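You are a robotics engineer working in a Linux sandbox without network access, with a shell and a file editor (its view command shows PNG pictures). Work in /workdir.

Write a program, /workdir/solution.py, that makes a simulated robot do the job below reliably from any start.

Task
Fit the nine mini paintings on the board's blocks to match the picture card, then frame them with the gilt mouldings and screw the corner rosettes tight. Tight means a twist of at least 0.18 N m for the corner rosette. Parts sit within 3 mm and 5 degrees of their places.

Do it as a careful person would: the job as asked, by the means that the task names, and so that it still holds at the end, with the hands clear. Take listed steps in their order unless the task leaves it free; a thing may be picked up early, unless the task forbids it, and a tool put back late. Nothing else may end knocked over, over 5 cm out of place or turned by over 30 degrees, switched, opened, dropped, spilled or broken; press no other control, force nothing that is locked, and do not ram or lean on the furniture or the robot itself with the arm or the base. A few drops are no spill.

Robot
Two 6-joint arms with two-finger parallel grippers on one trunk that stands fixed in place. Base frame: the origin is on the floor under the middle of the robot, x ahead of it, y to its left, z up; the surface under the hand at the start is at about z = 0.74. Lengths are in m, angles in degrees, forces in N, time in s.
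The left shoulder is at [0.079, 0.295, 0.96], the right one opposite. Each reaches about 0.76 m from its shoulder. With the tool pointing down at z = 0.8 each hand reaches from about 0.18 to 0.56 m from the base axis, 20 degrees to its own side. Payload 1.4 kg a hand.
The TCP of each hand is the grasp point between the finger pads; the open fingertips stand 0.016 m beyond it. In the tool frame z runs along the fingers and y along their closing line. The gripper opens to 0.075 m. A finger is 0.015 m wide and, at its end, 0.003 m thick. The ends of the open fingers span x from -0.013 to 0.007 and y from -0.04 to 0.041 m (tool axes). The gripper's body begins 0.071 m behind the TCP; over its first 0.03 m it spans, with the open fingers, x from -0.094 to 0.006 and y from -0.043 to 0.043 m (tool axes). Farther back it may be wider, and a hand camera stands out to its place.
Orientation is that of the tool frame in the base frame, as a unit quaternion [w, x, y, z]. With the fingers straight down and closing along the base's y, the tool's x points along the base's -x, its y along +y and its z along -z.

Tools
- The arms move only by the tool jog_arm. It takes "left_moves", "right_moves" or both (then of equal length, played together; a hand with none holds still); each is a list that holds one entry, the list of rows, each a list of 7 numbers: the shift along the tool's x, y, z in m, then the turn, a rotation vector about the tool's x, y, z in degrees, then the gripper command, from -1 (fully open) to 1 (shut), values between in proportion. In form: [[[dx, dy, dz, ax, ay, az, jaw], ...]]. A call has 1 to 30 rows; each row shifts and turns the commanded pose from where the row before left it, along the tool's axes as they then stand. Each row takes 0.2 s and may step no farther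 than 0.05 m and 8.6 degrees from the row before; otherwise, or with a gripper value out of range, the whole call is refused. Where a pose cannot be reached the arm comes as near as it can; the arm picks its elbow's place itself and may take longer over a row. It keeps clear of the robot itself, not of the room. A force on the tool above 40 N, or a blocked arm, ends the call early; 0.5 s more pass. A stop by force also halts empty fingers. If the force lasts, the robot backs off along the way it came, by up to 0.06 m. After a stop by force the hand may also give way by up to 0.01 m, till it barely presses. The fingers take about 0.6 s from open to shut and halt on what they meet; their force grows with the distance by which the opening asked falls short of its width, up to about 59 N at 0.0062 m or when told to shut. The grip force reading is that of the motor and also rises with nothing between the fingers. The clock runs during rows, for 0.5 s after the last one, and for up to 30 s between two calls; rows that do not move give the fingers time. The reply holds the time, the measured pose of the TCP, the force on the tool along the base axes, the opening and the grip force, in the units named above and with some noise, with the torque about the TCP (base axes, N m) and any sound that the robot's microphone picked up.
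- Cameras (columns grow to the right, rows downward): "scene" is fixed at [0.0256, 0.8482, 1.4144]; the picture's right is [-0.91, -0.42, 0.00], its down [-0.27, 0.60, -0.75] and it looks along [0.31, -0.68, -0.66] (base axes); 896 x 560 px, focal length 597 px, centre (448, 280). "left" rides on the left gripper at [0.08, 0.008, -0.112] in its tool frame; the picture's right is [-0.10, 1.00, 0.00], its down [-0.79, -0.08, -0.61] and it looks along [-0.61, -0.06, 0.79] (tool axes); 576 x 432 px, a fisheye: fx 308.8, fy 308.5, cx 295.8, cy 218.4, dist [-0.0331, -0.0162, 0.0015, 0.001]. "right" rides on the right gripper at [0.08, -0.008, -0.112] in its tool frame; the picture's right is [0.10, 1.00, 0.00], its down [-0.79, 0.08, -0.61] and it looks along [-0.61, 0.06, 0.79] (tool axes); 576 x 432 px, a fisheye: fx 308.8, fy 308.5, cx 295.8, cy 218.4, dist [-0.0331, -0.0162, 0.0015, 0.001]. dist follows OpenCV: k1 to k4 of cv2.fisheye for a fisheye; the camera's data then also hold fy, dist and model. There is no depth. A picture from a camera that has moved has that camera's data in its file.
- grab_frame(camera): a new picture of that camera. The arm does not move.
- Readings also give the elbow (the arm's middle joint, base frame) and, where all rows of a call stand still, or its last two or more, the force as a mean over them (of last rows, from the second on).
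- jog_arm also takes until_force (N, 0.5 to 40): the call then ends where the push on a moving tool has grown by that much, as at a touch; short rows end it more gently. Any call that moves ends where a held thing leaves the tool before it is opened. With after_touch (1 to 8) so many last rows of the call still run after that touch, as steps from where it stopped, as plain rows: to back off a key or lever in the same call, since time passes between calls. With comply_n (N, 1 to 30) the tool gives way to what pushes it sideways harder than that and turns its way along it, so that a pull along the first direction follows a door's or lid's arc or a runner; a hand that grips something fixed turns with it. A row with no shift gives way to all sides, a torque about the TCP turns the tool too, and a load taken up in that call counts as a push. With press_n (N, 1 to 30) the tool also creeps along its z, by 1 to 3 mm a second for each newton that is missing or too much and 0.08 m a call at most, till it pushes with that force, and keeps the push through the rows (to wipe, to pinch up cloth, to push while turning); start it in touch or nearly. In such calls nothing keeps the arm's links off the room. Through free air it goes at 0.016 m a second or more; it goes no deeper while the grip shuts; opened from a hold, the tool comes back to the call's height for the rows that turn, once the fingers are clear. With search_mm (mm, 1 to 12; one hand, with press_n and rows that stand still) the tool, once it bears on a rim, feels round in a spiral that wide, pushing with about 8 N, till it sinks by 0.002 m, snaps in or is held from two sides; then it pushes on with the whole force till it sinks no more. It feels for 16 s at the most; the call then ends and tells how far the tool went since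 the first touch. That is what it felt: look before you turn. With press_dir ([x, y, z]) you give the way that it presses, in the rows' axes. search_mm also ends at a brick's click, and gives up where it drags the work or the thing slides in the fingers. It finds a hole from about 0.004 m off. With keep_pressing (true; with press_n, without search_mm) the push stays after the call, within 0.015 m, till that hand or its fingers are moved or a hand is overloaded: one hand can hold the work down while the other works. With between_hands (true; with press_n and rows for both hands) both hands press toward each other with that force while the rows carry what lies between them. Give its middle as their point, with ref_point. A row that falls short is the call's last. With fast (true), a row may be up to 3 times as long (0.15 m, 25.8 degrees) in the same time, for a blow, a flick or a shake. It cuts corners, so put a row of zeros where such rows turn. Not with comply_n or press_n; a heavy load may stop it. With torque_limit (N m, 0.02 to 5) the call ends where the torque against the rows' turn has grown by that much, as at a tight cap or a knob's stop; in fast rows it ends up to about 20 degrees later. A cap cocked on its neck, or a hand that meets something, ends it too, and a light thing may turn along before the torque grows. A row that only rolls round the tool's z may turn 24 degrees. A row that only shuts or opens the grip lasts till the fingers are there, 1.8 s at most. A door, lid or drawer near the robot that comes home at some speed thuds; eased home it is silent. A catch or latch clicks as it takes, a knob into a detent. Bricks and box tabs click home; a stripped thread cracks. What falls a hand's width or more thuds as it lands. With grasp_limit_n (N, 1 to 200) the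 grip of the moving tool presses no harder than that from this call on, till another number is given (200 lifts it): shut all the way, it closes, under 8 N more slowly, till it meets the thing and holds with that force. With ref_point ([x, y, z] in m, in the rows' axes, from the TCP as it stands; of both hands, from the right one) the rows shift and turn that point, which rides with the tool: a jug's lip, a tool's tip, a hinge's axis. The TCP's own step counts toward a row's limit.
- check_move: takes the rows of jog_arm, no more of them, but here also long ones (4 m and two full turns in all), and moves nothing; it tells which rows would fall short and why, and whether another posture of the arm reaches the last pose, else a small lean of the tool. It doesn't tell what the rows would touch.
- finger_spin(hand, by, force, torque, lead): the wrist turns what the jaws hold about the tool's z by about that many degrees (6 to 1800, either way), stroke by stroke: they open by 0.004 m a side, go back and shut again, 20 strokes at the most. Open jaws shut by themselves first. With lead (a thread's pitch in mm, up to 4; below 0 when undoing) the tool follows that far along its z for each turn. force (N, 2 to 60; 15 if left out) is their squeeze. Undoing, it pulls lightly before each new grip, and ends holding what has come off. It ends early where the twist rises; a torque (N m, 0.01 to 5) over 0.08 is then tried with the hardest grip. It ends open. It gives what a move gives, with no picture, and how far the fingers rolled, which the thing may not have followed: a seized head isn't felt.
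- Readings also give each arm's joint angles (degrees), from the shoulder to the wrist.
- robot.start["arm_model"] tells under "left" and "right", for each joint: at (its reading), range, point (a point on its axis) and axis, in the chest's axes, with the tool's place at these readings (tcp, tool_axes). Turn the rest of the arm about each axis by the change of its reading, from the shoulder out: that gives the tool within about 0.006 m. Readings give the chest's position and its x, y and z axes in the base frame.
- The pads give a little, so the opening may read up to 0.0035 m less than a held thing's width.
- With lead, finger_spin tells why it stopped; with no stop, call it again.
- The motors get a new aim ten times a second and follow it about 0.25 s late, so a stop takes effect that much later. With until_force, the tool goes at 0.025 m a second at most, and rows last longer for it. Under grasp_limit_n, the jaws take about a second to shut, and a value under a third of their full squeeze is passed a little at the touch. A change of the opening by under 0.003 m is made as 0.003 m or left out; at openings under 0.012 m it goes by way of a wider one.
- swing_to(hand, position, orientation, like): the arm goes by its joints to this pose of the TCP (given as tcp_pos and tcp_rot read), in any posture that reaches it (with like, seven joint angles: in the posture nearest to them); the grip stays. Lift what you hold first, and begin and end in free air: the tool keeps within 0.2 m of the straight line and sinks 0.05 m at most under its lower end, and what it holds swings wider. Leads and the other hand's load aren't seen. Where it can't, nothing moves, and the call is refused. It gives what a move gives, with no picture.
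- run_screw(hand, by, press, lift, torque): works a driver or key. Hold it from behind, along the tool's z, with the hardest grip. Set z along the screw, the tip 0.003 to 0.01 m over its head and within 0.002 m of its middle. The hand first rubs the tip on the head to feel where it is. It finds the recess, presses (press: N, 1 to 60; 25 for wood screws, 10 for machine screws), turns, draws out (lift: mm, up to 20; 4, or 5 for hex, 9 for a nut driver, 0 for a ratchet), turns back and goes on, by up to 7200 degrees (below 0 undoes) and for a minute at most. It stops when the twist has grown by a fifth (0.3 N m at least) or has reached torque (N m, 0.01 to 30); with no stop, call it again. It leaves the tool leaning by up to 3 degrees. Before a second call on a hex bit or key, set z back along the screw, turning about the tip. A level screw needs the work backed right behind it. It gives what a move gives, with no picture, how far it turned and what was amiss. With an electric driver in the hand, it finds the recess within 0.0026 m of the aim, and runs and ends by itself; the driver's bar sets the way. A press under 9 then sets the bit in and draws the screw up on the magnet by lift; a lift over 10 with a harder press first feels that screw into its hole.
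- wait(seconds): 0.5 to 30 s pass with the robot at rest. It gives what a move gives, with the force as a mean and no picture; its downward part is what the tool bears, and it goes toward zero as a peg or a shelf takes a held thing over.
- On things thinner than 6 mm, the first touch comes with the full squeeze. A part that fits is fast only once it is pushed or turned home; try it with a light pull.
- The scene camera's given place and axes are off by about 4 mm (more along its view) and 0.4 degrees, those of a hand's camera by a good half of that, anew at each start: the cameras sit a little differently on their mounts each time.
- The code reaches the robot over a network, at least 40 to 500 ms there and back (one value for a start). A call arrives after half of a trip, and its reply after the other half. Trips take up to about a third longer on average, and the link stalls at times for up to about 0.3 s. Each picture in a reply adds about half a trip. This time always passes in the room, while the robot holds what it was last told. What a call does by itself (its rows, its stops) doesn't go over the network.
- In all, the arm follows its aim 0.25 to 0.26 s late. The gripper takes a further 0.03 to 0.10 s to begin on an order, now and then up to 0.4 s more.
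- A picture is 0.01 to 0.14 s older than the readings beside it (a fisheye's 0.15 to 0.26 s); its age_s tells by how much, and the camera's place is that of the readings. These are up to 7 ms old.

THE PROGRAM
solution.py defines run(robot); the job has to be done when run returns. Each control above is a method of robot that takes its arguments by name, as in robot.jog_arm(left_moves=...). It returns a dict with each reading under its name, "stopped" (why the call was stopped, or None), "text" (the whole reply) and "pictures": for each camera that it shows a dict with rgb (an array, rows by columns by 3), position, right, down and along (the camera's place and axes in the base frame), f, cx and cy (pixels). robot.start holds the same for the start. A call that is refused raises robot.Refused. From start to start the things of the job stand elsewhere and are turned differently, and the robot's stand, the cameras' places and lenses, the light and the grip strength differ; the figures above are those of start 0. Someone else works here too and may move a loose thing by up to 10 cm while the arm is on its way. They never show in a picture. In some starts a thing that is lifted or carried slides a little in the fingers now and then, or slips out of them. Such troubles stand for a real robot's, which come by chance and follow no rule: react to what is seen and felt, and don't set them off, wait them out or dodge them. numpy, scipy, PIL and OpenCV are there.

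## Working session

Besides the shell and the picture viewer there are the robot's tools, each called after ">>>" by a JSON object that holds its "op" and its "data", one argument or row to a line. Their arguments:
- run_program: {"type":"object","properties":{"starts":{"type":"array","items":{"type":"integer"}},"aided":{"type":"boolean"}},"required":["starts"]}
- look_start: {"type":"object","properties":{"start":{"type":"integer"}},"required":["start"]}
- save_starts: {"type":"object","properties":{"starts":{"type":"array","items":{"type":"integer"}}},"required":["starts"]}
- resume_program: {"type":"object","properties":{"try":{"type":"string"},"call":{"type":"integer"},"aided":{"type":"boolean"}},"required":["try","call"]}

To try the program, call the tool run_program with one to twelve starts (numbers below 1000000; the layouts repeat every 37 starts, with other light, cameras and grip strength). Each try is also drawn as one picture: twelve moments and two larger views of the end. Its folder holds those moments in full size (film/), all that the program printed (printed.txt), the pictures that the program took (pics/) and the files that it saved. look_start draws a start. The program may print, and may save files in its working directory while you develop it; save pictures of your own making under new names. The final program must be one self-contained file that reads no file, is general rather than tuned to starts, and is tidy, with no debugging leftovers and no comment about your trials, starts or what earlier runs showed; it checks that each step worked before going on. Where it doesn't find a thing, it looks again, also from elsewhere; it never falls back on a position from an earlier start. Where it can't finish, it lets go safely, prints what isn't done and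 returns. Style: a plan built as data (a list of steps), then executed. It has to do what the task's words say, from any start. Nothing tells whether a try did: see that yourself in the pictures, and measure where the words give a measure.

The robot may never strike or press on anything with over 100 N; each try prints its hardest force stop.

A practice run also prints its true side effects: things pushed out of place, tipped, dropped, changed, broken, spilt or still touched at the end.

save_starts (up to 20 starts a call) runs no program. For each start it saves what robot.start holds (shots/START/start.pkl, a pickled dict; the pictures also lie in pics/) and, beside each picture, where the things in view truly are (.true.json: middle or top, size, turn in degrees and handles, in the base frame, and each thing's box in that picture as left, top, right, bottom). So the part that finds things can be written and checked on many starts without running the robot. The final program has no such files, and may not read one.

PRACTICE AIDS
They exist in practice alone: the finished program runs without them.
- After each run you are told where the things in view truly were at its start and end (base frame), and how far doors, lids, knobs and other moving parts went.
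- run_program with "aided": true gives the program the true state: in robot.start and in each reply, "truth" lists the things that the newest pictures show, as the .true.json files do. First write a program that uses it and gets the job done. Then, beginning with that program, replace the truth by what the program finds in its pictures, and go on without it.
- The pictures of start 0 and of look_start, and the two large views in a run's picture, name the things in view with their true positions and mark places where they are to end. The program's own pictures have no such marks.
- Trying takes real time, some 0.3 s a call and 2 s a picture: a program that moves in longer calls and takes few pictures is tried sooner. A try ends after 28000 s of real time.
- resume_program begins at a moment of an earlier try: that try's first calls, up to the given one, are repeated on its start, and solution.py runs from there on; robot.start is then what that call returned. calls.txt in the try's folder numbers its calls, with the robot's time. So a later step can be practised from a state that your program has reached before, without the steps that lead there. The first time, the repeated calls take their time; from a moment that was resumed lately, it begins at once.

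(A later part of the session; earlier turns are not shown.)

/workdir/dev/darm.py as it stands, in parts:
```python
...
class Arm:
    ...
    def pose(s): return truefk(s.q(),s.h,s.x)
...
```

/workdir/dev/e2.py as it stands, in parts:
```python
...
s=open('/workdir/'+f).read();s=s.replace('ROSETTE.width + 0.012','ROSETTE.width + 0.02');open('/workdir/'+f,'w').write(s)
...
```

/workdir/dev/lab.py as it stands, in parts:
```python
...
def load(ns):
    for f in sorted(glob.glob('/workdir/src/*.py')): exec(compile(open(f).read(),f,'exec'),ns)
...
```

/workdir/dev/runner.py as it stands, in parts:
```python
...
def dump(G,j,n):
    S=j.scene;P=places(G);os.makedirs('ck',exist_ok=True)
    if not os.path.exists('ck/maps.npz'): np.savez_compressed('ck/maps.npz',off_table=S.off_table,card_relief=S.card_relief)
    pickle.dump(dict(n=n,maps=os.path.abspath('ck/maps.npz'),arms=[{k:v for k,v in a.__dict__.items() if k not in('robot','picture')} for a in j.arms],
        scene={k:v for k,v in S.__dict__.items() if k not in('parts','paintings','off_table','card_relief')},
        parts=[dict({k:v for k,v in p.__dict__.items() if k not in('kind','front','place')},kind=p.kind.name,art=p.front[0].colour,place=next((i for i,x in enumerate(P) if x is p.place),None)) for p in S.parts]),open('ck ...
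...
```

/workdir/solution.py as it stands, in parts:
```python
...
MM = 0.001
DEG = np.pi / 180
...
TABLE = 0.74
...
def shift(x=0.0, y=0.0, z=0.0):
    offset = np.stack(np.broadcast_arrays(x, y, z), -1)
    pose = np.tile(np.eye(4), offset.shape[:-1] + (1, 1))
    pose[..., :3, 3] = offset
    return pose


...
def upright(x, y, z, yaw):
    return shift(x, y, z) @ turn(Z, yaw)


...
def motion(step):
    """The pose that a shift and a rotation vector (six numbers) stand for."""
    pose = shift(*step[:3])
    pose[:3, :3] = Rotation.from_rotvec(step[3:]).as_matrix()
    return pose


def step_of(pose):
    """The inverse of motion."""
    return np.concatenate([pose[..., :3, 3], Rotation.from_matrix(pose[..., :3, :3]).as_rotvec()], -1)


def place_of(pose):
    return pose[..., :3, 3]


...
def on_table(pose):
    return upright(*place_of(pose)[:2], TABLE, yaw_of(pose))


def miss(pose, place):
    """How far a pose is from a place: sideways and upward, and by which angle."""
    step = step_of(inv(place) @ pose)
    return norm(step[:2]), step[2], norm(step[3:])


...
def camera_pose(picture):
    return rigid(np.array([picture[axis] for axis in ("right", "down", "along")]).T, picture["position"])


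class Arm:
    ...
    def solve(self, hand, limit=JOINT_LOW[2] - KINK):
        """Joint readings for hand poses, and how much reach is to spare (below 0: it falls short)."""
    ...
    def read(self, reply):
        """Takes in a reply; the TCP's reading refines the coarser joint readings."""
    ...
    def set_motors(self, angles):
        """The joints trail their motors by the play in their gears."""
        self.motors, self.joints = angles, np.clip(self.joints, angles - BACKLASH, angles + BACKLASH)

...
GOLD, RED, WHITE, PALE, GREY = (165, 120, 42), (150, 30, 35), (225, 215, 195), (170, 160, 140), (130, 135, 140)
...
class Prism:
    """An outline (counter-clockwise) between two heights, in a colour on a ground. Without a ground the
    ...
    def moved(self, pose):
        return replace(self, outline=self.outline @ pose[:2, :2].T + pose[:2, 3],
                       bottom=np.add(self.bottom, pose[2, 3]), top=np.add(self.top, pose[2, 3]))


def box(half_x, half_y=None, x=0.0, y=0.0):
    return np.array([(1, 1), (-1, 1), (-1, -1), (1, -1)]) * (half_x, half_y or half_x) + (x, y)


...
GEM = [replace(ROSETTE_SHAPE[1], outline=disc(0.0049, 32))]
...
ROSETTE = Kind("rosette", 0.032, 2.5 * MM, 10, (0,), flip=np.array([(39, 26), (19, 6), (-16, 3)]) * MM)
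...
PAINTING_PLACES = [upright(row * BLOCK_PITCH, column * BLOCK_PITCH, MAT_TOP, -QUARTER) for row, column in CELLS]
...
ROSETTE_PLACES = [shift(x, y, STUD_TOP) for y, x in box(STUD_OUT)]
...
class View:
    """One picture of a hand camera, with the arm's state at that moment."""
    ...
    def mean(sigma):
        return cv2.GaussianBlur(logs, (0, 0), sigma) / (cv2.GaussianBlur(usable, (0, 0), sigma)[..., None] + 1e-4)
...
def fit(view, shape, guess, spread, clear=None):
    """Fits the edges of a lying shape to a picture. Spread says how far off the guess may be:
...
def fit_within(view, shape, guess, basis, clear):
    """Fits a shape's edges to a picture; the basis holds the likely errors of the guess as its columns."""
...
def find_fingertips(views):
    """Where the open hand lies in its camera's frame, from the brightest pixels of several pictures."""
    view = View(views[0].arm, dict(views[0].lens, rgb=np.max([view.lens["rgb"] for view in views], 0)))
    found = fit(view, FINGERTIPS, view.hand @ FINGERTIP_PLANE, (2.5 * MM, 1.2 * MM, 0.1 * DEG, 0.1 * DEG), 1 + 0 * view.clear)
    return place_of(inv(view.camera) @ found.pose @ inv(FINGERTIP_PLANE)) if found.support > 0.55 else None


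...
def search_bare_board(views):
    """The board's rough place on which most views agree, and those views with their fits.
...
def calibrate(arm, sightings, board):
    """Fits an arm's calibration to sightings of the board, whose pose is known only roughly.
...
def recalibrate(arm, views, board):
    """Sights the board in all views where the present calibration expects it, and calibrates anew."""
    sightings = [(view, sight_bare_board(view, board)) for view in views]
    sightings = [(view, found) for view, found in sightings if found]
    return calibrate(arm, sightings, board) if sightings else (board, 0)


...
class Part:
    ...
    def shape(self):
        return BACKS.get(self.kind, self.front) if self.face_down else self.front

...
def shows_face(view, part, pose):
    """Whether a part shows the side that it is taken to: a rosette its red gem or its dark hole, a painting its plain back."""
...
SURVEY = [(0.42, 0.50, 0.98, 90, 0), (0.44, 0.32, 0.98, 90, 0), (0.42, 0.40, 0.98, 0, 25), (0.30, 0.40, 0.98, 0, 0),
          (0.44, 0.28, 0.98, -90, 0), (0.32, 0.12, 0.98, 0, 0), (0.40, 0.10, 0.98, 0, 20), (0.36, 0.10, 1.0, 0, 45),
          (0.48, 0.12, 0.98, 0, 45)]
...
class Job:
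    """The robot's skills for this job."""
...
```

View /workdir/tmp/r3b.png

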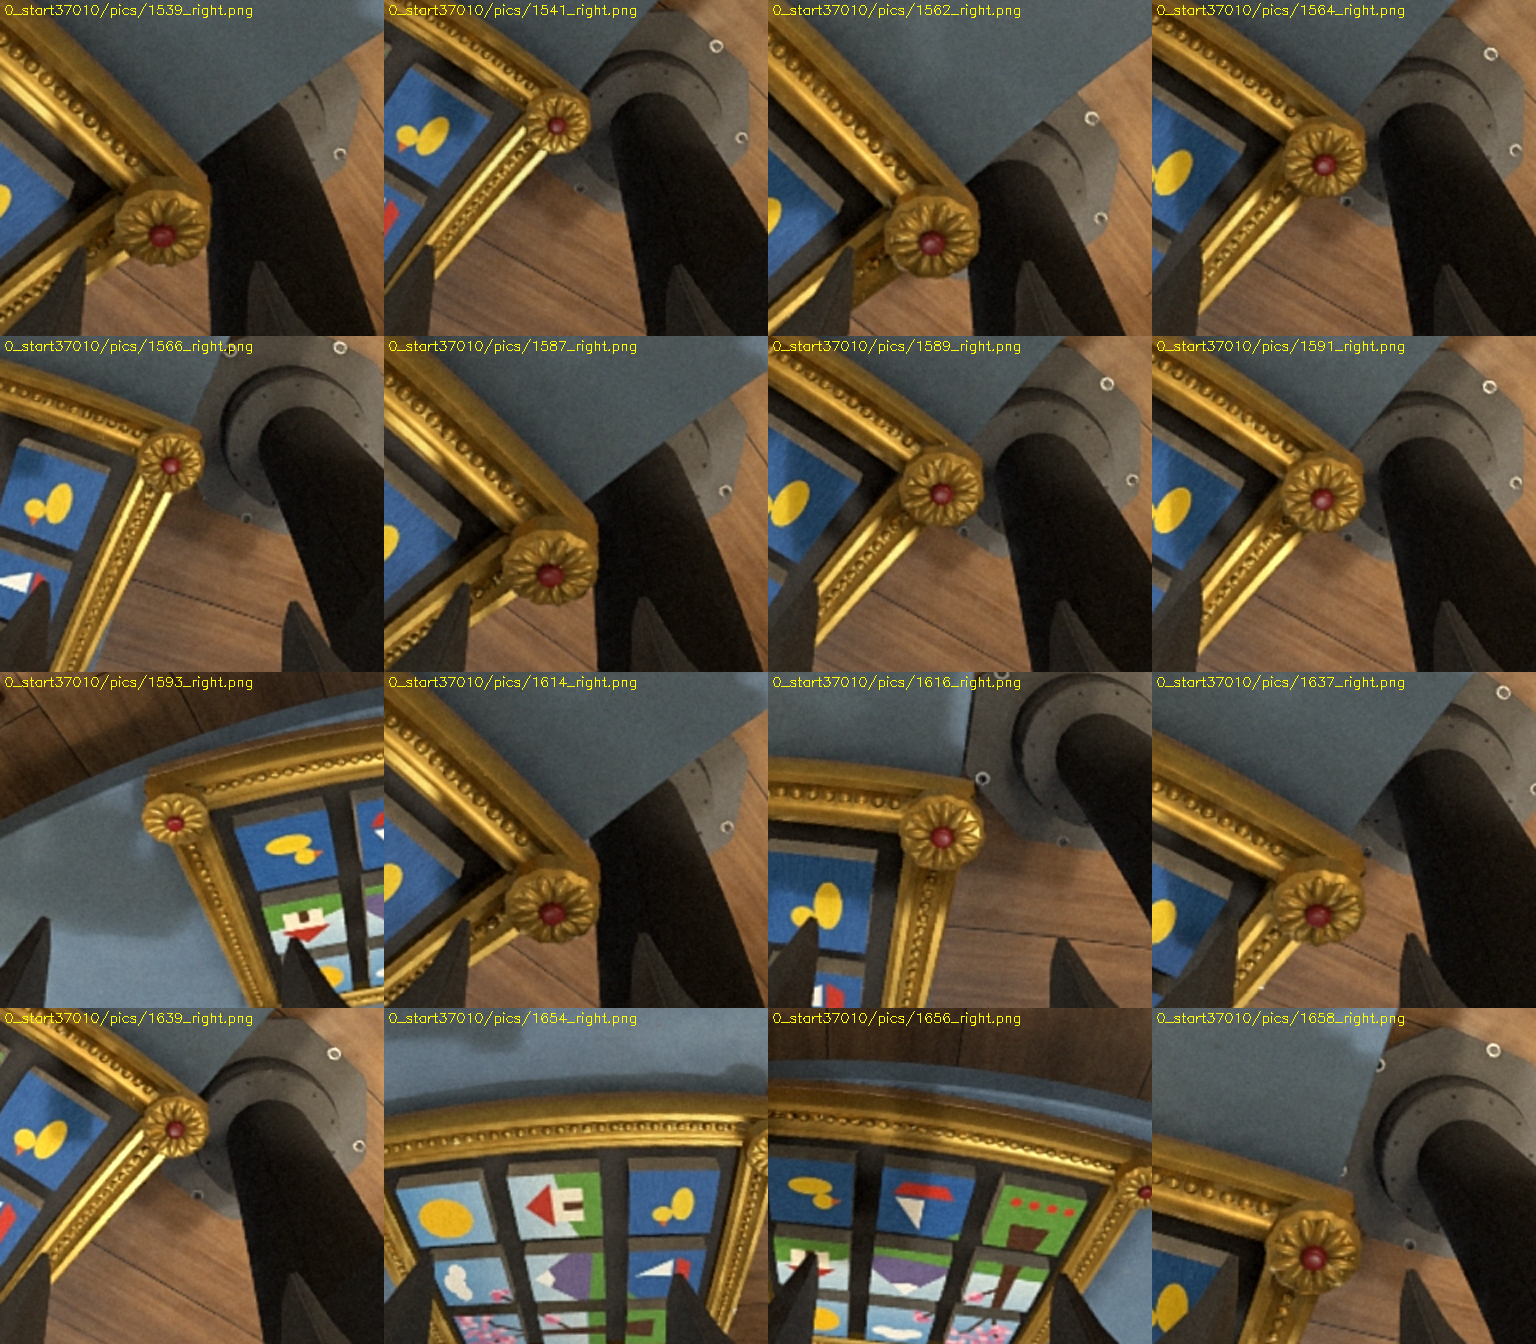

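```bash
cd /workdir; sed -n 1612,1630p solution.py; grep -n "def see_board\|def set_board\|def shape_of\|def sight_board\|def track_board\|def doubt_all\|def sight(" solution.py; sed -n 1040,1142p solution.py; grep -n "^ROSETTE_PLACES\|^PAINTING_PLACES\|^def miss\|^def camera_pose" -A4 solution.py; sed -n 396,418p solution.py
```

```text
        for lost in scene.lost():
            lost.sought |= lost is part or lost.last_known is None
        if part.pose is None and (standing := scene.search_standing([view for view, _ in sightings])) is not None:
            part.last_known = standing
            self.tip_over(standing @ HEADINGS[::len(HEADINGS) // 2])
        if part.pose is None:
            raise Setback(f"a {part.kind.name} is not to be found")

    def see_board(self, view, within=np.inf):
        """Measures the board in a view; it has to lie within some distance of where it was."""
        before = self.scene.board
        if not (self.scene.sight_board(view) or self.scene.search_board(view)):
            raise Setback("the board is not where it was")
        if miss(self.scene.board, before)[0] > within:
            raise Setback("the board has been moved")

    # ---- carrying

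    def lower(self, arm, hand, within):
1030:    def doubt_all(self):
1042:    def set_board(self, board):
1103:    def shape_of(self, parts):
1107:    def sight_board(self, view, spread=3 * MM, guess=None):
1129:    def sight(self, view, part, guess, spread=5 * MM, height=1.5 * MM, lean=0.3 * DEG):
1620:    def see_board(self, view, within=np.inf):
        self.card_relief = np.float32(np.clip((behind + 0.008) * np.tan(60 * DEG), 0, 0.29) * (abs(across - 0.06) < 0.23))

    def set_board(self, board):
        """Takes in a new pose of the board; what lies on it has gone along."""
        for part in self.parts:
            if part.pose is not None and self.over_board(part.pose):
                part.pose = board @ inv(self.board) @ part.pose
        self.board = board

    def over_board(self, pose):
        return bool(BOARD[0].covers(place_of(inv(self.board) @ pose)[:2], 5 * MM))

    def overlaps_board(self, part, pose):
        return BOARD[0].covers(apply(inv(self.board) @ pose, part.shape[0].hull)[:, :2], -6 * MM).any()

    def set_table(self, views):
        """Finds the table's top: the patch around the board that has the colour next to the board."""
        blueness, shown = map(np.array, zip(*(blueness_in(view, TABLE, view.clear) for view in views)))
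        count = shown.sum(0)
        blueness = (blueness * shown).sum(0) / (count + 1e-6)
        board = paint(blank(), apply(self.board, BOARD[0].hull), 1)
        usual = np.median(blueness[(widened(board, 0.06) > widened(board, 0.02)) & (count > 0)])
        blue = cv2.morphologyEx(np.uint8((blueness > usual - 0.18) & (count > 0)), cv2.MORPH_OPEN, np.ones((9, 9)))
        _, patches = cv2.connectedComponents(blue | np.uint8(widened(board, 0.03)))
        top = (patches == at(patches, place_of(self.board))) & (blue > 0)
        top &= GRID_X > np.median(top.argmax(1)[top.any(1)]) * GRAIN - 4 * MM
        self.off_table = cv2.fillConvexPoly(blank() + 1, cv2.convexHull(np.int32(np.argwhere(top)[:, ::-1])), 0)

    def search_standing(self, views):
        """Where most views show something unknown standing on the table (x across it), or None."""
        open_table, votes, count = widened(self.off_table + self.card_relief, 0.01) == 0, blank(), blank()
        for view in views:
            blueness, shown = blueness_in(view, TABLE + 0.012, self.unhidden(view, None, True))
            shown &= open_table
            if shown.any():
                votes += shown & (blueness < np.median(blueness[shown]) - 0.3)
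                count += shown
        _, patches = cv2.connectedComponents(np.uint8((votes >= 3) & (votes > 0.7 * count)))
        sizes = np.bincount(patches.ravel())
        sizes[patches[widened(np.float32(~open_table), GRAIN) > 0]] = 0
        if sizes.max() < 20:
            return None
        points = np.dstack([GRID_X, GRID_Y])[patches == sizes.argmax()]
        across = np.linalg.eigh(np.cov(points.T))[1][:, 0]
        return upright(*points.mean(0), TABLE, np.arctan2(*across[::-1]))

    def relief(self, without=None):
        """A map of how high things stand over the table."""
        bodies = [] if self.board is None else [apply(self.board, prism.hull) for prism in BOARD + STUDS]
        bodies += [part.hull for part in self.parts if part is not without and part.pose is not None]
        heights = blank()
        for points in sorted(bodies, key=lambda points: points[:, 2].max()):
            paint(heights, points, points[:, 2].max() - TABLE)
        return np.maximum(heights, self.card_relief)

    def unhidden(self, view, without=None, beside_board=False):
        """The usable pixels of a view, less those that other loose parts or rosettes, the hand's load and perhaps the board cover."""
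        hulls = [part.hull for part in self.parts if part is not without and part.pose is not None
                 and (part.place is None or part.kind is ROSETTE or beside_board)]
        if view.arm.held not in (None, without):
            hulls.append(apply(view.hand @ view.arm.load, view.arm.held.shape[0].hull))
        return view.without(hulls + [apply(self.board, BOARD[0].hull)] * beside_board)

    def shape_of(self, parts):
        """Some fitted parts as one shape, in the board's frame."""
        return [prism.moved(levelled(inv(self.board) @ part.pose)) for part in parts for prism in part.looks]

    def sight_board(self, view, spread=3 * MM, guess=None):
        """Measures the board anew in a view; loose mouldings guide the fit only roughly. The fewer edges
        agree, the more a painting's face has to bear it out. Returns whether that worked."""
        guess, clear = on_table(self.board if guess is None else guess), self.unhidden(view)
        shape, height, lean = BOARD + self.shape_of(self.fitted()), 2 * MM, 0.4 * DEG
        firm = shape
        if self.fitted(MOULDING):
            firm, height, lean = self.shape_of(self.fitted(PAINTING)), 0.4 * MM, 0.12 * DEG
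        found = fit(view, shape, guess, (spread, height, lean, spread * 5), clear)
        found = fit(view, firm, found.pose, (1.2 * MM, height, lean, 0.4 * DEG), clear)
        faces = [likeness(view, found.pose @ part.place, [part.front[0].colour])[0, 0] for part in self.fitted(PAINTING)]
        good = found.count >= 60 and found.support > (np.interp(max(faces), (0.4, 0.75), (0.75, 0.4)) if any(faces) else 0.6)
        if good:
            self.set_board(found.pose)
        return good

    def search_board(self, view):
        """Searches a view for the board around its last place. Returns whether it was found."""
        pattern = Pattern(BOARD + self.shape_of(self.fitted()), 3 * MM, 4)
        score, _, pose = search(view, [pattern], self.board @ shift(z=BLOCK_TOP), (0.14, 0.14), np.arange(-40, 41, 4) * DEG)[0]
        return score > 0.25 and self.sight_board(view, 5 * MM, pose @ shift(z=-BLOCK_TOP))

    def sight(self, view, part, guess, spread=5 * MM, height=1.5 * MM, lean=0.3 * DEG):
        """Measures a part near a guess. Returns its fit if the picture bears it out, else None."""
        clear = self.unhidden(view, part, not self.over_board(guess))
        twist = 1e-4 if part.kind is ROSETTE else spread / norm(part.shape[0].outline[0])
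        rough = fit(view, part.shape, guess, (spread, height, lean, twist), clear).pose
        if part.kind is MOULDING:
            slid = [fit_mitres(view, rough @ shift(along), 8 * MM, clear) for along in (0, -0.02, 0.02)]
            rough = max(slid, key=lambda found: found.count).pose
        found = fit(view, part.shape, rough, (1.5 * MM, height, lean, min(twist, 1 * DEG)), clear)
        enough = 0.65
        if part.kind is ROSETTE and self.over_board(guess):  # its rim may be gold on gold
            enough -= 0.25 * (fit(view, part.shape[1:], found.pose, (0.4 * MM, 1e-5, 1e-5, 1e-4), clear).support > 0.8)
        return found if found.count >= 45 * enough and found.support >= enough and found.pose[2, 3] > TABLE - 0.011 else None

89:def miss(pose, place):
90-    """How far a pose is from a place: sideways and upward, and by which angle."""
91-    step = step_of(inv(place) @ pose)
92-    return norm(step[:2]), step[2], norm(step[3:])
93-
--
136:def camera_pose(picture):
137-    return rigid(np.array([picture[axis] for axis in ("right", "down", "along")]).T, picture["position"])
138-
139-
140-class Arm:
--
473:PAINTING_PLACES = [upright(row * BLOCK_PITCH, column * BLOCK_PITCH, MAT_TOP, -QUARTER) for row, column in CELLS]
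474-MOULDING_PLACES = [turn(Z, quarters * QUARTER) @ shift(0, STUD_OUT, BOARD_TOP) for quarters in (3, 0, 2, 1)]
475-# Clockwise: a rosette that is being tightened drags out the moulding on its other side, which the one before then holds.
476:ROSETTE_PLACES = [shift(x, y, STUD_TOP) for y, x in box(STUD_OUT)]
477-PLACES = {PAINTING: PAINTING_PLACES, MOULDING: MOULDING_PLACES, ROSETTE: ROSETTE_PLACES}
478-SUNK = -2 * MM  # a rosette's height over its place once it has slipped onto its stud
479-
480-
def disc(radius, sides):
    angles = np.arange(sides) * 2 * np.pi / sides
    return np.c_[np.cos(angles), np.sin(angles)] * radius


def painting_shape(art):
    return [Prism(box(0.0251), 0, 0.012, art, None, 2 * MM, True)]


BOARD = [Prism(box(BOARD_HALF), 0.003, BOARD_TOP, WOOD, BLUE, 7 * MM),
         Prism(box(MAT_HALF), 0.0128, MAT_TOP, DARK, WOOD, 6 * MM),
         *(Prism(box(BLOCK_HALF, None, i * BLOCK_PITCH, j * BLOCK_PITCH), BLOCK_TOP, BLOCK_TOP, BLOCK, DARK)
           for i, j in CELLS)]
STUDS = [Prism(box(0.007, None, x, y), BOARD_TOP, STUD_TOP, GREY, WOOD) for x, y in box(STUD_OUT)]
MOULDING_SHAPE = [Prism(np.array([(126.5, 11.9), (-126.5, 11.9), (-102.7, -11.9), (102.7, -11.9)]) * MM,
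                        0, (0.013, 0.0125, 0.012, 0.0125), GOLD, BLUE, 3 * MM, (False, True, False, True))]
MOULDING_ENDS = np.array([(-0.1, 0, 0), (0.1, 0, 0)])
MITRES = [replace(MOULDING_SHAPE[0], ground=(GOLD, BLUE, GOLD, BLUE), spacing=1.5 * MM, dark_sides=False)]
LAID_MOULDING = [replace(MOULDING_SHAPE[0], bottom=(-0.009, 0, MAT_TOP - BOARD_TOP, 0), ground=(BLUE, GOLD, DARK, GOLD))]
OUTER_EDGE, INNER_EDGE = ([replace(LAID_MOULDING[0], ground=ground)] for ground in ((BLUE, GOLD, GOLD, GOLD), (GOLD, GOLD, DARK, GOLD)))
ROSETTE_SHAPE = [Prism(disc(0.016, 48), 0, 0.0093, GOLD, BLUE), Prism(disc(0.0049, 16), 0.0122, 0.0126, RED, GOLD)]
SET_ROSETTE = [replace(ROSETTE_SHAPE[0], ground=GOLD)]
GEM = [replace(ROSETTE_SHAPE[1], outline=disc(0.0049, 32))]
```

```bash
cd /workdir; cat > tmp/t_sits.py <<'E'
import json,sys,cv2,numpy as np
sys.path.insert(0,'/workdir')
from solution import *
class V(View):
    def __init__(s,f):
        p=json.load(open(f+'.json'));p['rgb']=cv2.imread(f+'.png')[...,::-1];s.lens=p;s.cam=camera_pose(p)
        s.rgb=cv2.GaussianBlur(p['rgb'].astype(np.float32),(0,0),.6)
        r,c=np.indices(s.rgb.shape[:2]);s.clear=(np.hypot((c-p['cx'])/p['f'],(r-p['cy'])/p['fy'])<.93).astype(np.uint8)
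        cv2.fillPoly(s.clear,[np.int32([(240,165),(120,300),(120,432),(500,432),(500,300),(358,175),(345,300),(245,300)])],0)
    camera=property(lambda s:s.cam)
P=[q.moved(pl) for pl in PAINTING_PLACES for q in [Prism(box(.0251),0,.012,GREY,None,2*MM,True)]]
class R: kind=ROSETTE;face_down=False
ims=[]
for n in (1539,1562,1587,1614,1637,1658,1666,1541,1564,1566,1589,1591,1593,1616,1639):
    v=V(f'runs/060_start37010/pics/{n}_right');best=None
    for dx in (-.012,0,.012):
      for dy in (-.012,0,.012):
       for x0 in (.385,.405):
        f=fit(v,P,upright(x0+dx,dy,TABLE,0),(6*MM,10*MM,3*DEG,4*DEG))
        if best is None or f.count>best.count:best=f
    for _ in range(3):best=fit(v,P,best.pose,(2*MM,5*MM,2*DEG,1*DEG))
    place=best.pose@ROSETTE_PLACES[2]
    g=fit_within(v,GEM,place@shift(z=-5*MM),np.diag([MM,MM,4*MM,1e-3,1e-3,1e-3]),v.clear);a,h,_=miss(g.pose,place)
    print(n,'board',best.count,'%.2f'%best.support,np.round(place_of(best.pose),3),'gem support %.2f aside %.1f above %.1f'%(g.support,a*1e3,h*1e3),'red',shows_face(v,R,g.pose))
E
timeout 500 python tmp/t_sits.py; rm -rf __pycache__
```

```text
1539 board 785 0.91 [0.404 0.015 0.737] gem support 1.00 aside 0.7 above -1.9 red True
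1562 board 860 0.92 [0.405 0.014 0.736] gem support 1.00 aside 0.6 above -2.0 red True
1587 board 809 0.92 [0.404 0.015 0.737] gem support 1.00 aside 0.5 above -1.7 red True
1614 board 919 0.94 [0.404 0.015 0.737] gem support 1.00 aside 0.7 above -1.8 red True
1637 board 893 0.90 [0.405 0.015 0.737] gem support 1.00 aside 0.9 above -1.8 red True
1658 board 870 0.98 [0.406 0.013 0.736] gem support 1.00 aside 1.1 above -2.6 red True
1666 board 842 0.98 [0.406 0.014 0.736] gem support 1.00 aside 1.0 above -2.6 red True
1541 board 1112 0.90 [0.407 0.014 0.738] gem support 1.00 aside 0.7 above -2.3 red True
1564 board 991 0.86 [0.407 0.013 0.737] gem support 1.00 aside 0.9 above -2.2 red True
1566 board 1061 0.89 [0.409 0.011 0.738] gem support 1.00 aside 0.8 above -2.7 red True
1589 board 997 0.87 [0.406 0.014 0.737] gem support 1.00 aside 0.9 above -2.4 red True
1591 board 1004 0.86 [0.407 0.013 0.737] gem support 1.00 aside 0.8 above -2.3 red True
1593 board 1015 0.91 [0.407 0.005 0.735] gem support 1.00 aside 0.4 above -3.8 red True
1616 board 901 0.87 [0.408 0.013 0.737] gem support 1.00 aside 1.2 above -2.8 red True
1639 board 1105 0.90 [0.407 0.013 0.738] gem support 1.00 aside 0.8 above -2.5 red True
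```

```bash
cd /workdir; sed -n 1490,1598p solution.py; sed -n 800,875p solution.py; sed -n 192,215p solution.py
```

```text
class Job:
    """The robot's skills for this job."""

    def __init__(self, robot):
        self.robot, self.scene = robot, Scene()
        self.arms = [Arm(robot, "left"), Arm(robot, "right")]
        self.first_views = [View(arm, robot.start["pictures"][arm.name]) for arm in self.arms]
        self.random, self.doubt = np.random.default_rng(0), 0.0

    def room(self, without=None):
        return Room(self.scene, self.arms, without)

    def choose(self, efforts, otherwise):
        """The index of the least effort; the more often a step has failed, the more chance has a say."""
        if not np.isfinite(efforts).any():
            raise Setback(otherwise)
        return np.unravel_index((efforts + self.doubt * self.random.random(np.shape(efforts))).argmin(), np.shape(efforts))

    # ---- moving and looking

    def other(self, arm):
        return self.arms[arm is self.arms[0]]

    def park(self, arm):
        if norm(place_of(arm.hand) - place_of(mirrored(arm, *PARKED))) > 0.04:
            arm.follow(self.room().way(arm, mirrored(arm, *PARKED)))

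    def travel(self, arm, goal):
        self.park(self.other(arm))
        if abs(arm.sag).max() > 1 * DEG:
            arm.reset_aim()
        arm.follow(self.room().way(arm, goal), rest=2)

    def look(self, arm):
        if arm.joints[2] < STEADY_ELBOW + 20 * DEG:
            arm.pause(1)
        picture = self.robot.grab_frame(camera=arm.name)["pictures"][arm.name]
        arm.read_camera(picture)
        return View(arm, picture)

    def look_from(self, arm, hand):
        self.travel(arm, hand)
        return self.look(arm)

    def look_at(self, part):
        """Looks at a fitted part from where it shows well, and measures the board."""
        room, choices, efforts = self.room(), [], []
        for view in self.first_views:
            hands = room.viewpoints(view.arm, part.pose)
            if len(hands):
                choices += [(view.arm, hand) for hand in hands]
                efforts += list(room.view_efforts(view, hands, part))
        arm, hand = choices[self.choose(efforts, "there is nowhere to look from")[0]]
        arm.opening = FULLY_OPEN
        view = self.look_from(arm, hand)
        self.see_board(view)
        return view

    def nearest_arm(self, pose):
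        return self.arms[int(pose[1, 3] < 0)]

    def get_to_know(self, arm):
        """Looks over an arm's side of the table and calibrates the arm. Returns its views and the board's pose."""
        arm.opening = FULLY_OPEN
        views = [self.look_from(arm, mirrored(arm, *pose)) for pose in SURVEY]
        arm.fingertips = find_fingertips(views)
        board, sightings = search_bare_board(views)
        board, _ = calibrate(arm, sightings, board)
        board_views = [self.look_from(arm, hand) for hand in self.room().outlooks(arm, board, 7)]
        for _ in range(2):
            board, agreeing = recalibrate(arm, views + board_views, board)
        if agreeing < 7:
            raise Setback(f"the views of the {arm.name} hand do not agree")
        return views, board

    def survey(self):
        """Calibrates the arms, reads the card and finds the parts."""
        scene = self.scene
        views, boards = zip(*(self.get_to_know(arm) for arm in self.arms))
        scene.board = boards[1]
        if miss(*boards)[0] < 0.018:
            scene.board = boards[0] @ motion(step_of(inv(boards[0]) @ boards[1]) / 2)
            for arm, board in zip(self.arms, boards):
                arm.frame = scene.board @ inv(board) @ arm.frame
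        scene.board_home = scene.board
        self.read_card([view for some in views for view in some[-2:]][::-1])
        views = views[0] + views[1]
        scene.set_table(views)
        scene.working_pose = self.room().working_pose()
        scene.parts = scene.paintings + [Part(kind, shape) for kind, shape in [(MOULDING, MOULDING_SHAPE), (ROSETTE, ROSETTE_SHAPE)] * 4]
        scene.search_parts(views, scene.parts)

    def read_card(self, views):
        card = next((card for card in (sight_card(view, search_card(view)) for view in views) if card is not None), None)
        if card is None:
            raise Setback("the card is not in sight")
        self.scene.set_card(card)
        arm = self.nearest_arm(card)
        for aside in (0, 0.07, -0.07):
            if len(read_artworks(views, card)) < len(CELLS):
                hand = stance(min(card[0, 3] - 0.2, 0.5), card[1, 3] + aside, 1.03, 0, 45)
                views.append(self.look_from(arm, shift(min(arm.solve(hand)[1] - 0.02, 0)) @ hand))
        arts = read_artworks(views, card)
        if len(arts) < len(CELLS):
            raise Setback("the card's picture is not seen whole")
        self.scene.paintings = [Part(PAINTING, painting_shape(art)) for art in arts]

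    def find(self, part):
        """Looks for a part around where it was last, and then all over the table. If it stands on edge, it is tipped over."""
    board = upright(*places[best, :2], TABLE, wrap(yaw_of(sightings[best][1].pose), QUARTER))
    for _, found in sightings:
        found.pose = found.pose @ turn(Z, QUARTER * np.round((yaw_of(board) - yaw_of(found.pose)) / QUARTER))
    return board, [sighting for sighting, agrees in zip(sightings, agree[best]) if agrees]


def calibrate(arm, sightings, board):
    """Fits an arm's calibration to sightings of the board, whose pose is known only roughly.
    Returns the board's pose and how many of the sightings it bears out."""
    joints = np.array([view.joints for view, _ in sightings])
    seen = np.array([inv(view.camera) @ found.pose for view, found in sightings])
    scatter = np.diag([0.7 * MM] * 3 + [0.15 * DEG] * 3) ** 2
    weights = inv(np.linalg.cholesky([found.covariance + scatter for _, found in sightings]))

    def pose_of(values):
        return board @ upright(values[0], values[1], 0, values[2])

    def misses(values):
        arm.calibration = values[3:] * CALIBRATION_SPREAD
        return step_of(inv(arm.hand_at(joints) @ arm.mount() @ seen) @ pose_of(values))

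    def errors(values):
        return np.concatenate([(weights @ misses(values)[..., None]).ravel(), values[:3] / 0.1, values[3:],
                               place_of(arm.hand_at(USUAL_POSTURE) - arm.tcp_at(USUAL_POSTURE) @ TCP_TO_HAND) / (4 * MM),
                               [] if arm.fingertips is None else apply(arm.mount(), arm.fingertips) / (0.1 * MM)])

    start = np.r_[0, 0, 0, arm.calibration / CALIBRATION_SPREAD]
    values = least_squares(errors, start, loss="soft_l1", f_scale=2, x_scale="jac", ftol=1e-4, max_nfev=40).x
    return pose_of(values), int((norm(misses(values)[:, :3], axis=1) < 5 * MM).sum())


def recalibrate(arm, views, board):
    """Sights the board in all views where the present calibration expects it, and calibrates anew."""
    sightings = [(view, sight_bare_board(view, board)) for view in views]
    sightings = [(view, found) for view, found in sightings if found]
    return calibrate(arm, sightings, board) if sightings else (board, 0)


# ---------------------------------------------------------------------------------------- scene

GRAIN = 2 * MM
GRID_X, GRID_Y = np.meshgrid(np.arange(550) * GRAIN, np.arange(-450, 451) * GRAIN)


@dataclass(eq=False)
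class Part:
    """A part, its pose while it lies at a known spot, and where it was last known to be.
    Once it is fitted, its place is the pose in the board's frame where it belongs. One that lies or is held askew
    has a pose as if it were flat."""
    kind: Kind
    front: list
    pose: np.ndarray = None
    last_known: np.ndarray = None
    place: np.ndarray = None
    face_down: bool = False
    askew: bool = False
    sought: bool = False
    checked: bool = False
    tight: bool = False

    @property
    def shape(self):
        return BACKS.get(self.kind, self.front) if self.face_down else self.front

    @property
    def hull(self):
        return apply(self.pose, self.shape[0].hull)

    @property
    def lies_flat(self):
        return self.pose[2, 3] < TABLE + 6 * MM and lean_of(self.pose) < 3 * DEG

    @property
    def gilt(self):
        """Points around all that looks gilt on it."""
        if self.kind is not PAINTING:
    def reaches(self, hand, margin=0.0):
        """Whether the hand can take these poses, with some length and angle to spare."""
        joints, spare = self.solve(hand)
        room = np.minimum(joints - JOINT_LOW, JOINT_HIGH - joints)[..., [0, 1, 3, 4, 5]].min(-1)
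        return (spare >= margin) & (room >= margin * 5) & (joints[..., 2] <= JOINT_HIGH[2])

    def meets_body(self, hands, points):
        """Whether these points of the hand come too near the robot's platform or the arm's own column."""
        nominal = self.tcp_at(self.solve(hands)[0]) @ TCP_TO_HAND
        x, y, z = np.moveaxis(np.concatenate([apply(nominal, points), apply(hands, points) + (0.01, 0, 0.01)], -2), -1, 0)
        return ((x < 0.176) & (abs(y) < 0.46) & (z < 0.875) | (np.hypot(x - 0.06, abs(y) - 0.3) < 0.085)).any(-1)

    def read(self, reply):
        """Takes in a reply; the TCP's reading refines the coarser joint readings."""
        self.posture = list(reply[self.name + "_joint angles"])
        angles, sign = np.array(self.posture) * DEG, -self.side
        joints = np.array([sign * angles[0], angles[1], angles[3], angles[4],
                           sign * (angles[5] - QUARTER), sign * angles[6]])
        w, *xyz = reply[self.name + "_tcp_rot"]
        tcp = rigid(Rotation.from_quat([*xyz, w]).as_matrix(), reply[self.name + "_tcp_pos"])
        errors = step_of(inv(tcp) @ self.tcp_at(joints + np.vstack([np.zeros(6), np.eye(6) * 1e-5])))
        errors /= [0.1 * MM] * 3 + [0.06 * DEG] * 3
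        slopes = np.vstack([(errors[1:] - errors[0]).T / 1e-5, np.eye(6) / (0.04 * DEG)])
        self.set_motors(joints - np.linalg.lstsq(slopes, np.append(errors[0], np.zeros(6)), rcond=None)[0])
```

>>> {"op": "save_starts", "data": {
  "starts": [37010]
}}

```text
shots/37010: start.pkl, pics/000_scene.true.json, pics/000_right.true.json, pics/000_left.true.json
```

```bash
cd /workdir; sed -n 215,240p solution.py; cat > tmp/t_sits2.py <<'E'
import json,sys,cv2,pickle,glob,os,numpy as np
sys.dont_write_bytecode=True
sys.path.insert(0,'/workdir')
from solution import *
import solution as S
r='runs/060_start37010/pics/'
class Rb: start=pickle.load(open('shots/37010/start.pkl','rb'))
job=Job(Rb);arms={a.name:a for a in job.arms}
def view(f,gap=.075):
    a=arms[f.split('_')[-1]];p=json.load(open(r+f+'.json'));p['rgb']=cv2.imread(r+f+'.png')[...,::-1].copy()
    cal,fr=a.calibration,a.frame;a.calibration,a.frame=0*cal,np.eye(4)
    q=a.solve(camera_pose(p)@inv(a.given_mount))[0];a.calibration,a.frame=cal,fr
    a.set_motors(q);a.gap=gap
    return View(a,p)
names=[os.path.basename(f)[:-4] for f in sorted(glob.glob(r+'*.png'),key=lambda f:int(os.path.basename(f).split('_')[0]))][3:]
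boards=[]
for a in job.arms:
    mine=[n for n in names[:40] if n.endswith(a.name)][:len(SURVEY)+7];print(mine)
    vs=[view(n) for n in mine];views=vs[:len(SURVEY)]
    a.fingertips=find_fingertips(views);b,s=search_bare_board(views);b,_=calibrate(a,s,b)
    for _ in range(2): b,n=recalibrate(a,vs,b)
    print(a.name,n,place_of(b));boards.append(b)
mid=boards[0]@motion(step_of(inv(boards[0])@boards[1])/2)
for a,b in zip(job.arms,boards):a.frame=mid@inv(b)@a.frame
pickle.dump([(a.calibration,a.frame) for a in job.arms],open('tmp/cal37010.pkl','wb'))
P=[q.moved(pl) for pl in PAINTING_PLACES for q in [Prism(box(.0251),0,.012,GREY,None,2*MM,True)]]
class R: kind=ROSETTE;face_down=False
for n in '1446_left 1494_left 1529_left 1532_right 1539_right 1562_right 1587_right 1614_right 1637_right 1658_right 1666_right 1541_right 1564_right 1566_right 1589_right 1591_right 1593_right 1616_right 1639_right'.split():
    v=view(n,.052 if n[:4] in '1446 1494 1539 1562 1587 1614 1637 1658 1666' else .075)
    best=max((fit(v,P,upright(x,y,TABLE,0),(6*MM,10*MM,3*DEG,4*DEG)) for x in(.39,.405,.42) for y in(0,.014,.028)),key=lambda f:f.count)
    for _ in range(3):best=fit(v,P,best.pose,(2*MM,5*MM,2*DEG,1*DEG))
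    t=fit(v,P,on_table(best.pose),(3*MM,.4*MM,.12*DEG,.015));t=fit(v,P,t.pose,(1.2*MM,.4*MM,.12*DEG,.4*DEG))
    place=t.pose@ROSETTE_PLACES[1 if n[:4] in '1446 1494' else 2]
    g=fit_within(v,GEM,place@shift(z=-5*MM),np.diag([MM,MM,4*MM,1e-3,1e-3,1e-3]),v.clear);a,h,_=miss(g.pose,place)
    print(n,'free z %.1f lean'%((best.pose[2,3]-TABLE)*1e3),np.round(best.pose[:2,2]/DEG,1),'| held sup %.2f'%t.support,'gem sup %.2f aside %.1f above %.1f'%(g.support,a*1e3,h*1e3),shows_face(v,R,g.pose))
E
timeout 550 python tmp/t_sits2.py
```

```text
        self.set_motors(joints - np.linalg.lstsq(slopes, np.append(errors[0], np.zeros(6)), rcond=None)[0])
        self.gap = reply[self.name + "_gripper_width"]
        self.force = np.array(reply[self.name + "_wrist_force"])
        self.torque = np.array(reply[self.name + "_ft_torque"])

    def read_camera(self, picture):
        """Takes in the camera's place that comes with a picture: it is newer than the last reply."""
        hand = self.base_error() @ camera_pose(picture) @ inv(self.given_mount)
        self.set_motors(self.solve(hand, limit=0)[0] + self.calibration[:6])

    def set_motors(self, angles):
        """The joints trail their motors by the play in their gears."""
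        self.motors, self.joints = angles, np.clip(self.joints, angles - BACKLASH, angles + BACKLASH)

    @property
    def hand(self):
        return self.hand_at(self.joints)

    def pause(self, seconds):
        self.read(self.robot.wait(seconds=seconds))

    def send(self, aims, **options):
        """Plays joint aims as rows of jog_arm. Returns why it stopped early, or None."""
        jaw = float(np.clip(1 - 2 * self.opening / FULLY_OPEN, -1, 1))
        for first in range(0, len(aims), 30):
            chunk = np.vstack([self.aim, aims[first:first + 30]])
['005_left', '009_left', '012_left', '015_left', '017_left', '021_left', '024_left', '026_left', '029_left', '032_left', '037_left', '041_left', '044_left', '046_left', '049_left', '053_left']
left 14 [ 0.48840883 -0.04900648  0.74      ]
['059_right', '061_right', '064_right', '066_right', '069_right', '071_right', '074_right', '076_right', '078_right', '082_right', '084_right', '086_right', '089_right', '091_right', '095_right', '097_right']
right 14 [ 0.48872889 -0.04479731  0.74      ]
1446_left free z 0.6 lean [-0.1 -0.5] | held sup 0.94 gem sup 0.38 aside 0.1 above -9.8 True
1494_left free z 0.9 lean [-0.2 -0.6] | held sup 0.94 gem sup 0.44 aside 0.1 above -9.7 True
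1529_left free z 2.3 lean [-0.  0.] | held sup 0.82 gem sup 0.00 aside 0.0 above -5.0 False
1532_right free z 1.1 lean [0.1 0.1] | held sup 0.89 gem sup 1.00 aside 0.7 above -2.2 True
1539_right free z -0.8 lean [ 0.5 -0.1] | held sup 0.91 gem sup 1.00 aside 0.6 above -1.9 True
1562_right free z -0.5 lean [0.5 0. ] | held sup 0.92 gem sup 1.00 aside 0.6 above -2.0 True
1587_right free z -0.5 lean [ 0.4 -0.1] | held sup 0.92 gem sup 1.00 aside 0.5 above -1.7 True
1614_right free z -1.2 lean [ 0.5 -0. ] | held sup 0.94 gem sup 1.00 aside 0.6 above -1.8 True
1637_right free z -0.7 lean [ 0.5 -0.2] | held sup 0.90 gem sup 1.00 aside 0.9 above -1.9 True
1658_right free z -0.6 lean [0.2 0.1] | held sup 0.98 gem sup 1.00 aside 1.1 above -2.5 True
1666_right free z 0.2 lean [ 0.1 -0.1] | held sup 0.97 gem sup 1.00 aside 1.1 above -2.6 True
1541_right free z -1.0 lean [0.3 0.2] | held sup 0.90 gem sup 1.00 aside 0.7 above -2.3 True
1564_right free z 0.2 lean [ 0.3 -0.2] | held sup 0.88 gem sup 1.00 aside 0.9 above -2.3 True
1566_right free z -1.0 lean [0.2 0.1] | held sup 0.92 gem sup 1.00 aside 0.8 above -2.7 True
1589_right free z 0.4 lean [0.1 0. ] | held sup 0.88 gem sup 1.00 aside 0.9 above -2.4 True
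1591_right free z -0.2 lean [ 0.3 -0. ] | held sup 0.89 gem sup 1.00 aside 0.8 above -2.3 True
1593_right free z -0.8 lean [0.4 0.2] | held sup 0.92 gem sup 1.00 aside 0.3 above -3.7 True
1616_right free z -0.5 lean [0.1 0.3] | held sup 0.98 gem sup 1.00 aside 1.2 above -2.7 True
1639_right free z -0.9 lean [0.2 0.2] | held sup 0.90 gem sup 1.00 aside 0.7 above -2.5 True
```

```bash
cd /workdir; cat > tmp/t_sits3.py <<'E'
src=open('tmp/t_sits2.py').read()
exec(src.split('boards=[]')[0])
for a,(c,f) in zip(job.arms,pickle.load(open('tmp/cal37010.pkl','rb'))):a.calibration,a.frame=c,f
P=[q.moved(pl) for pl in PAINTING_PLACES for q in [Prism(box(.0251),0,.012,GREY,None,2*MM,True)]]
class R: kind=ROSETTE;face_down=False
rows={}
for n in '1539_right 1562_right 1587_right 1614_right 1637_right 1658_right 1541_right 1589_right'.split():
    v=view(n,.075 if n[:4] in '1541 1589' else .052)
    best=max((fit(v,P,upright(x,y,TABLE,0),(6*MM,10*MM,3*DEG,4*DEG)) for x in(.39,.405,.42) for y in(0,.014,.028)),key=lambda f:f.count)
    for _ in range(3):best=fit(v,P,best.pose,(2*MM,5*MM,2*DEG,1*DEG))
    t=fit(v,P,on_table(best.pose),(1.2*MM,.4*MM,.12*DEG,.4*DEG))
    for bias in (1,2,3,4,6,10,20):
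        for ang in np.arange(8)*np.pi/4:
            place=t.pose@ROSETTE_PLACES[2]@shift(bias*MM*np.cos(ang),bias*MM*np.sin(ang))
            g=fit_within(v,GEM,place@shift(z=-5*MM),np.diag([MM,MM,4*MM,1e-3,1e-3,1e-3]),v.clear);a,h,_=miss(g.pose,place)
            ok=g.support>.65 and shows_face(v,R,g.pose)
            rows.setdefault(bias,[]).append((ok,ok and a<2.5*MM,ok and h<2*MM,ok and a<2.5*MM and h<2*MM,ok and a<4*MM and h<2*MM,ok and a<4*MM and h<4*MM))
print('bias: gem found, aside ok, above ok, now, aside<4, both<4')
for b,x in rows.items():print(b,np.round(np.mean(x,0),2))
E
timeout 500 python tmp/t_sits3.py; grep -n "\.sits(" solution.py; sed -n 2022,2030p solution.py; sed -n 2065,2089p solution.py
```

```text
bias: gem found, aside ok, above ok, now, aside<4, both<4
1 [1. 1. 1. 1. 1. 1.]
2 [1.   0.94 1.   0.94 1.   1.  ]
3 [0.92 0.8  0.88 0.75 0.88 0.92]
4 [0.66 0.52 0.47 0.34 0.47 0.64]
6 [0.27 0.22 0.17 0.12 0.17 0.19]
10 [0.06 0.06 0.06 0.06 0.06 0.06]
20 [0. 0. 0. 0. 0. 0.]
2028:        if not self.scene.sight_board(view) or part.kind is MOULDING or not self.scene.sits(view, part):
2130:            if not scene.sits(view, part):
2165:                if self.scene.sits(view, part):
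    def leave_fitted(self, arm, place, aside=np.eye(4)):
        """Lets go of a part and makes sure that it sits in its place."""
        part = arm.held
        self.let_go(arm, aside)
        part.place, part.pose = place, self.scene.board @ place
        view = self.look(arm)
        if not self.scene.sight_board(view) or part.kind is MOULDING or not self.scene.sits(view, part):
            self.check(part)

    def is_fast(self, arm):
        """Pulls lightly at the held rosette. Returns whether its thread holds it."""
        start = arm.hand
        for rise in np.arange(2, 11, 2) * MM:
            arm.go(shift(z=rise) @ start, rest=2, free=False)
            if arm.force[Z] < -LIGHT_PULL or miss(arm.hand, start)[1] > 3 * MM:
                break
        return arm.force[Z] < -LIGHT_PULL

    def start_rosette(self, place):
        """Feels for the top of a stud, tries the rosette on it until it sinks lower than that, and turns it onto the thread."""
        self.scene.doubt_all()
        arm, top = self.bring(self.scene.loose(ROSETTE), place)
        felt = np.mean([self.touch(arm, top @ shift(0, aside)) for aside in (-5 * MM, 5 * MM)])
        level, sight = (self.scene.board @ top)[2, 3], place_of(inv(arm.load) @ arm.mount())
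        arm.load = arm.load @ shift(*(level - felt) * sight / sight[Z])
        for count in range(MOST_TOUCHES):
            aside = self.random.normal(0, min(count / 4, 1) * MM, 2)
            if self.touch(arm, top @ SEEN_OFF @ shift(*aside)) < level + 0.45 * SUNK:
                turned = top @ turn(Z, np.linspace(0, -FIRST_TURN, 13)) @ SEEN_OFF
                arm.go(*self.hand_for(arm, shift(z=-4.5 * MM) @ turned), rest=2, free=False)
                if self.is_fast(arm):
                    return self.leave_fitted(arm, place)
        raise Setback("the rosette does not go onto its stud")
```

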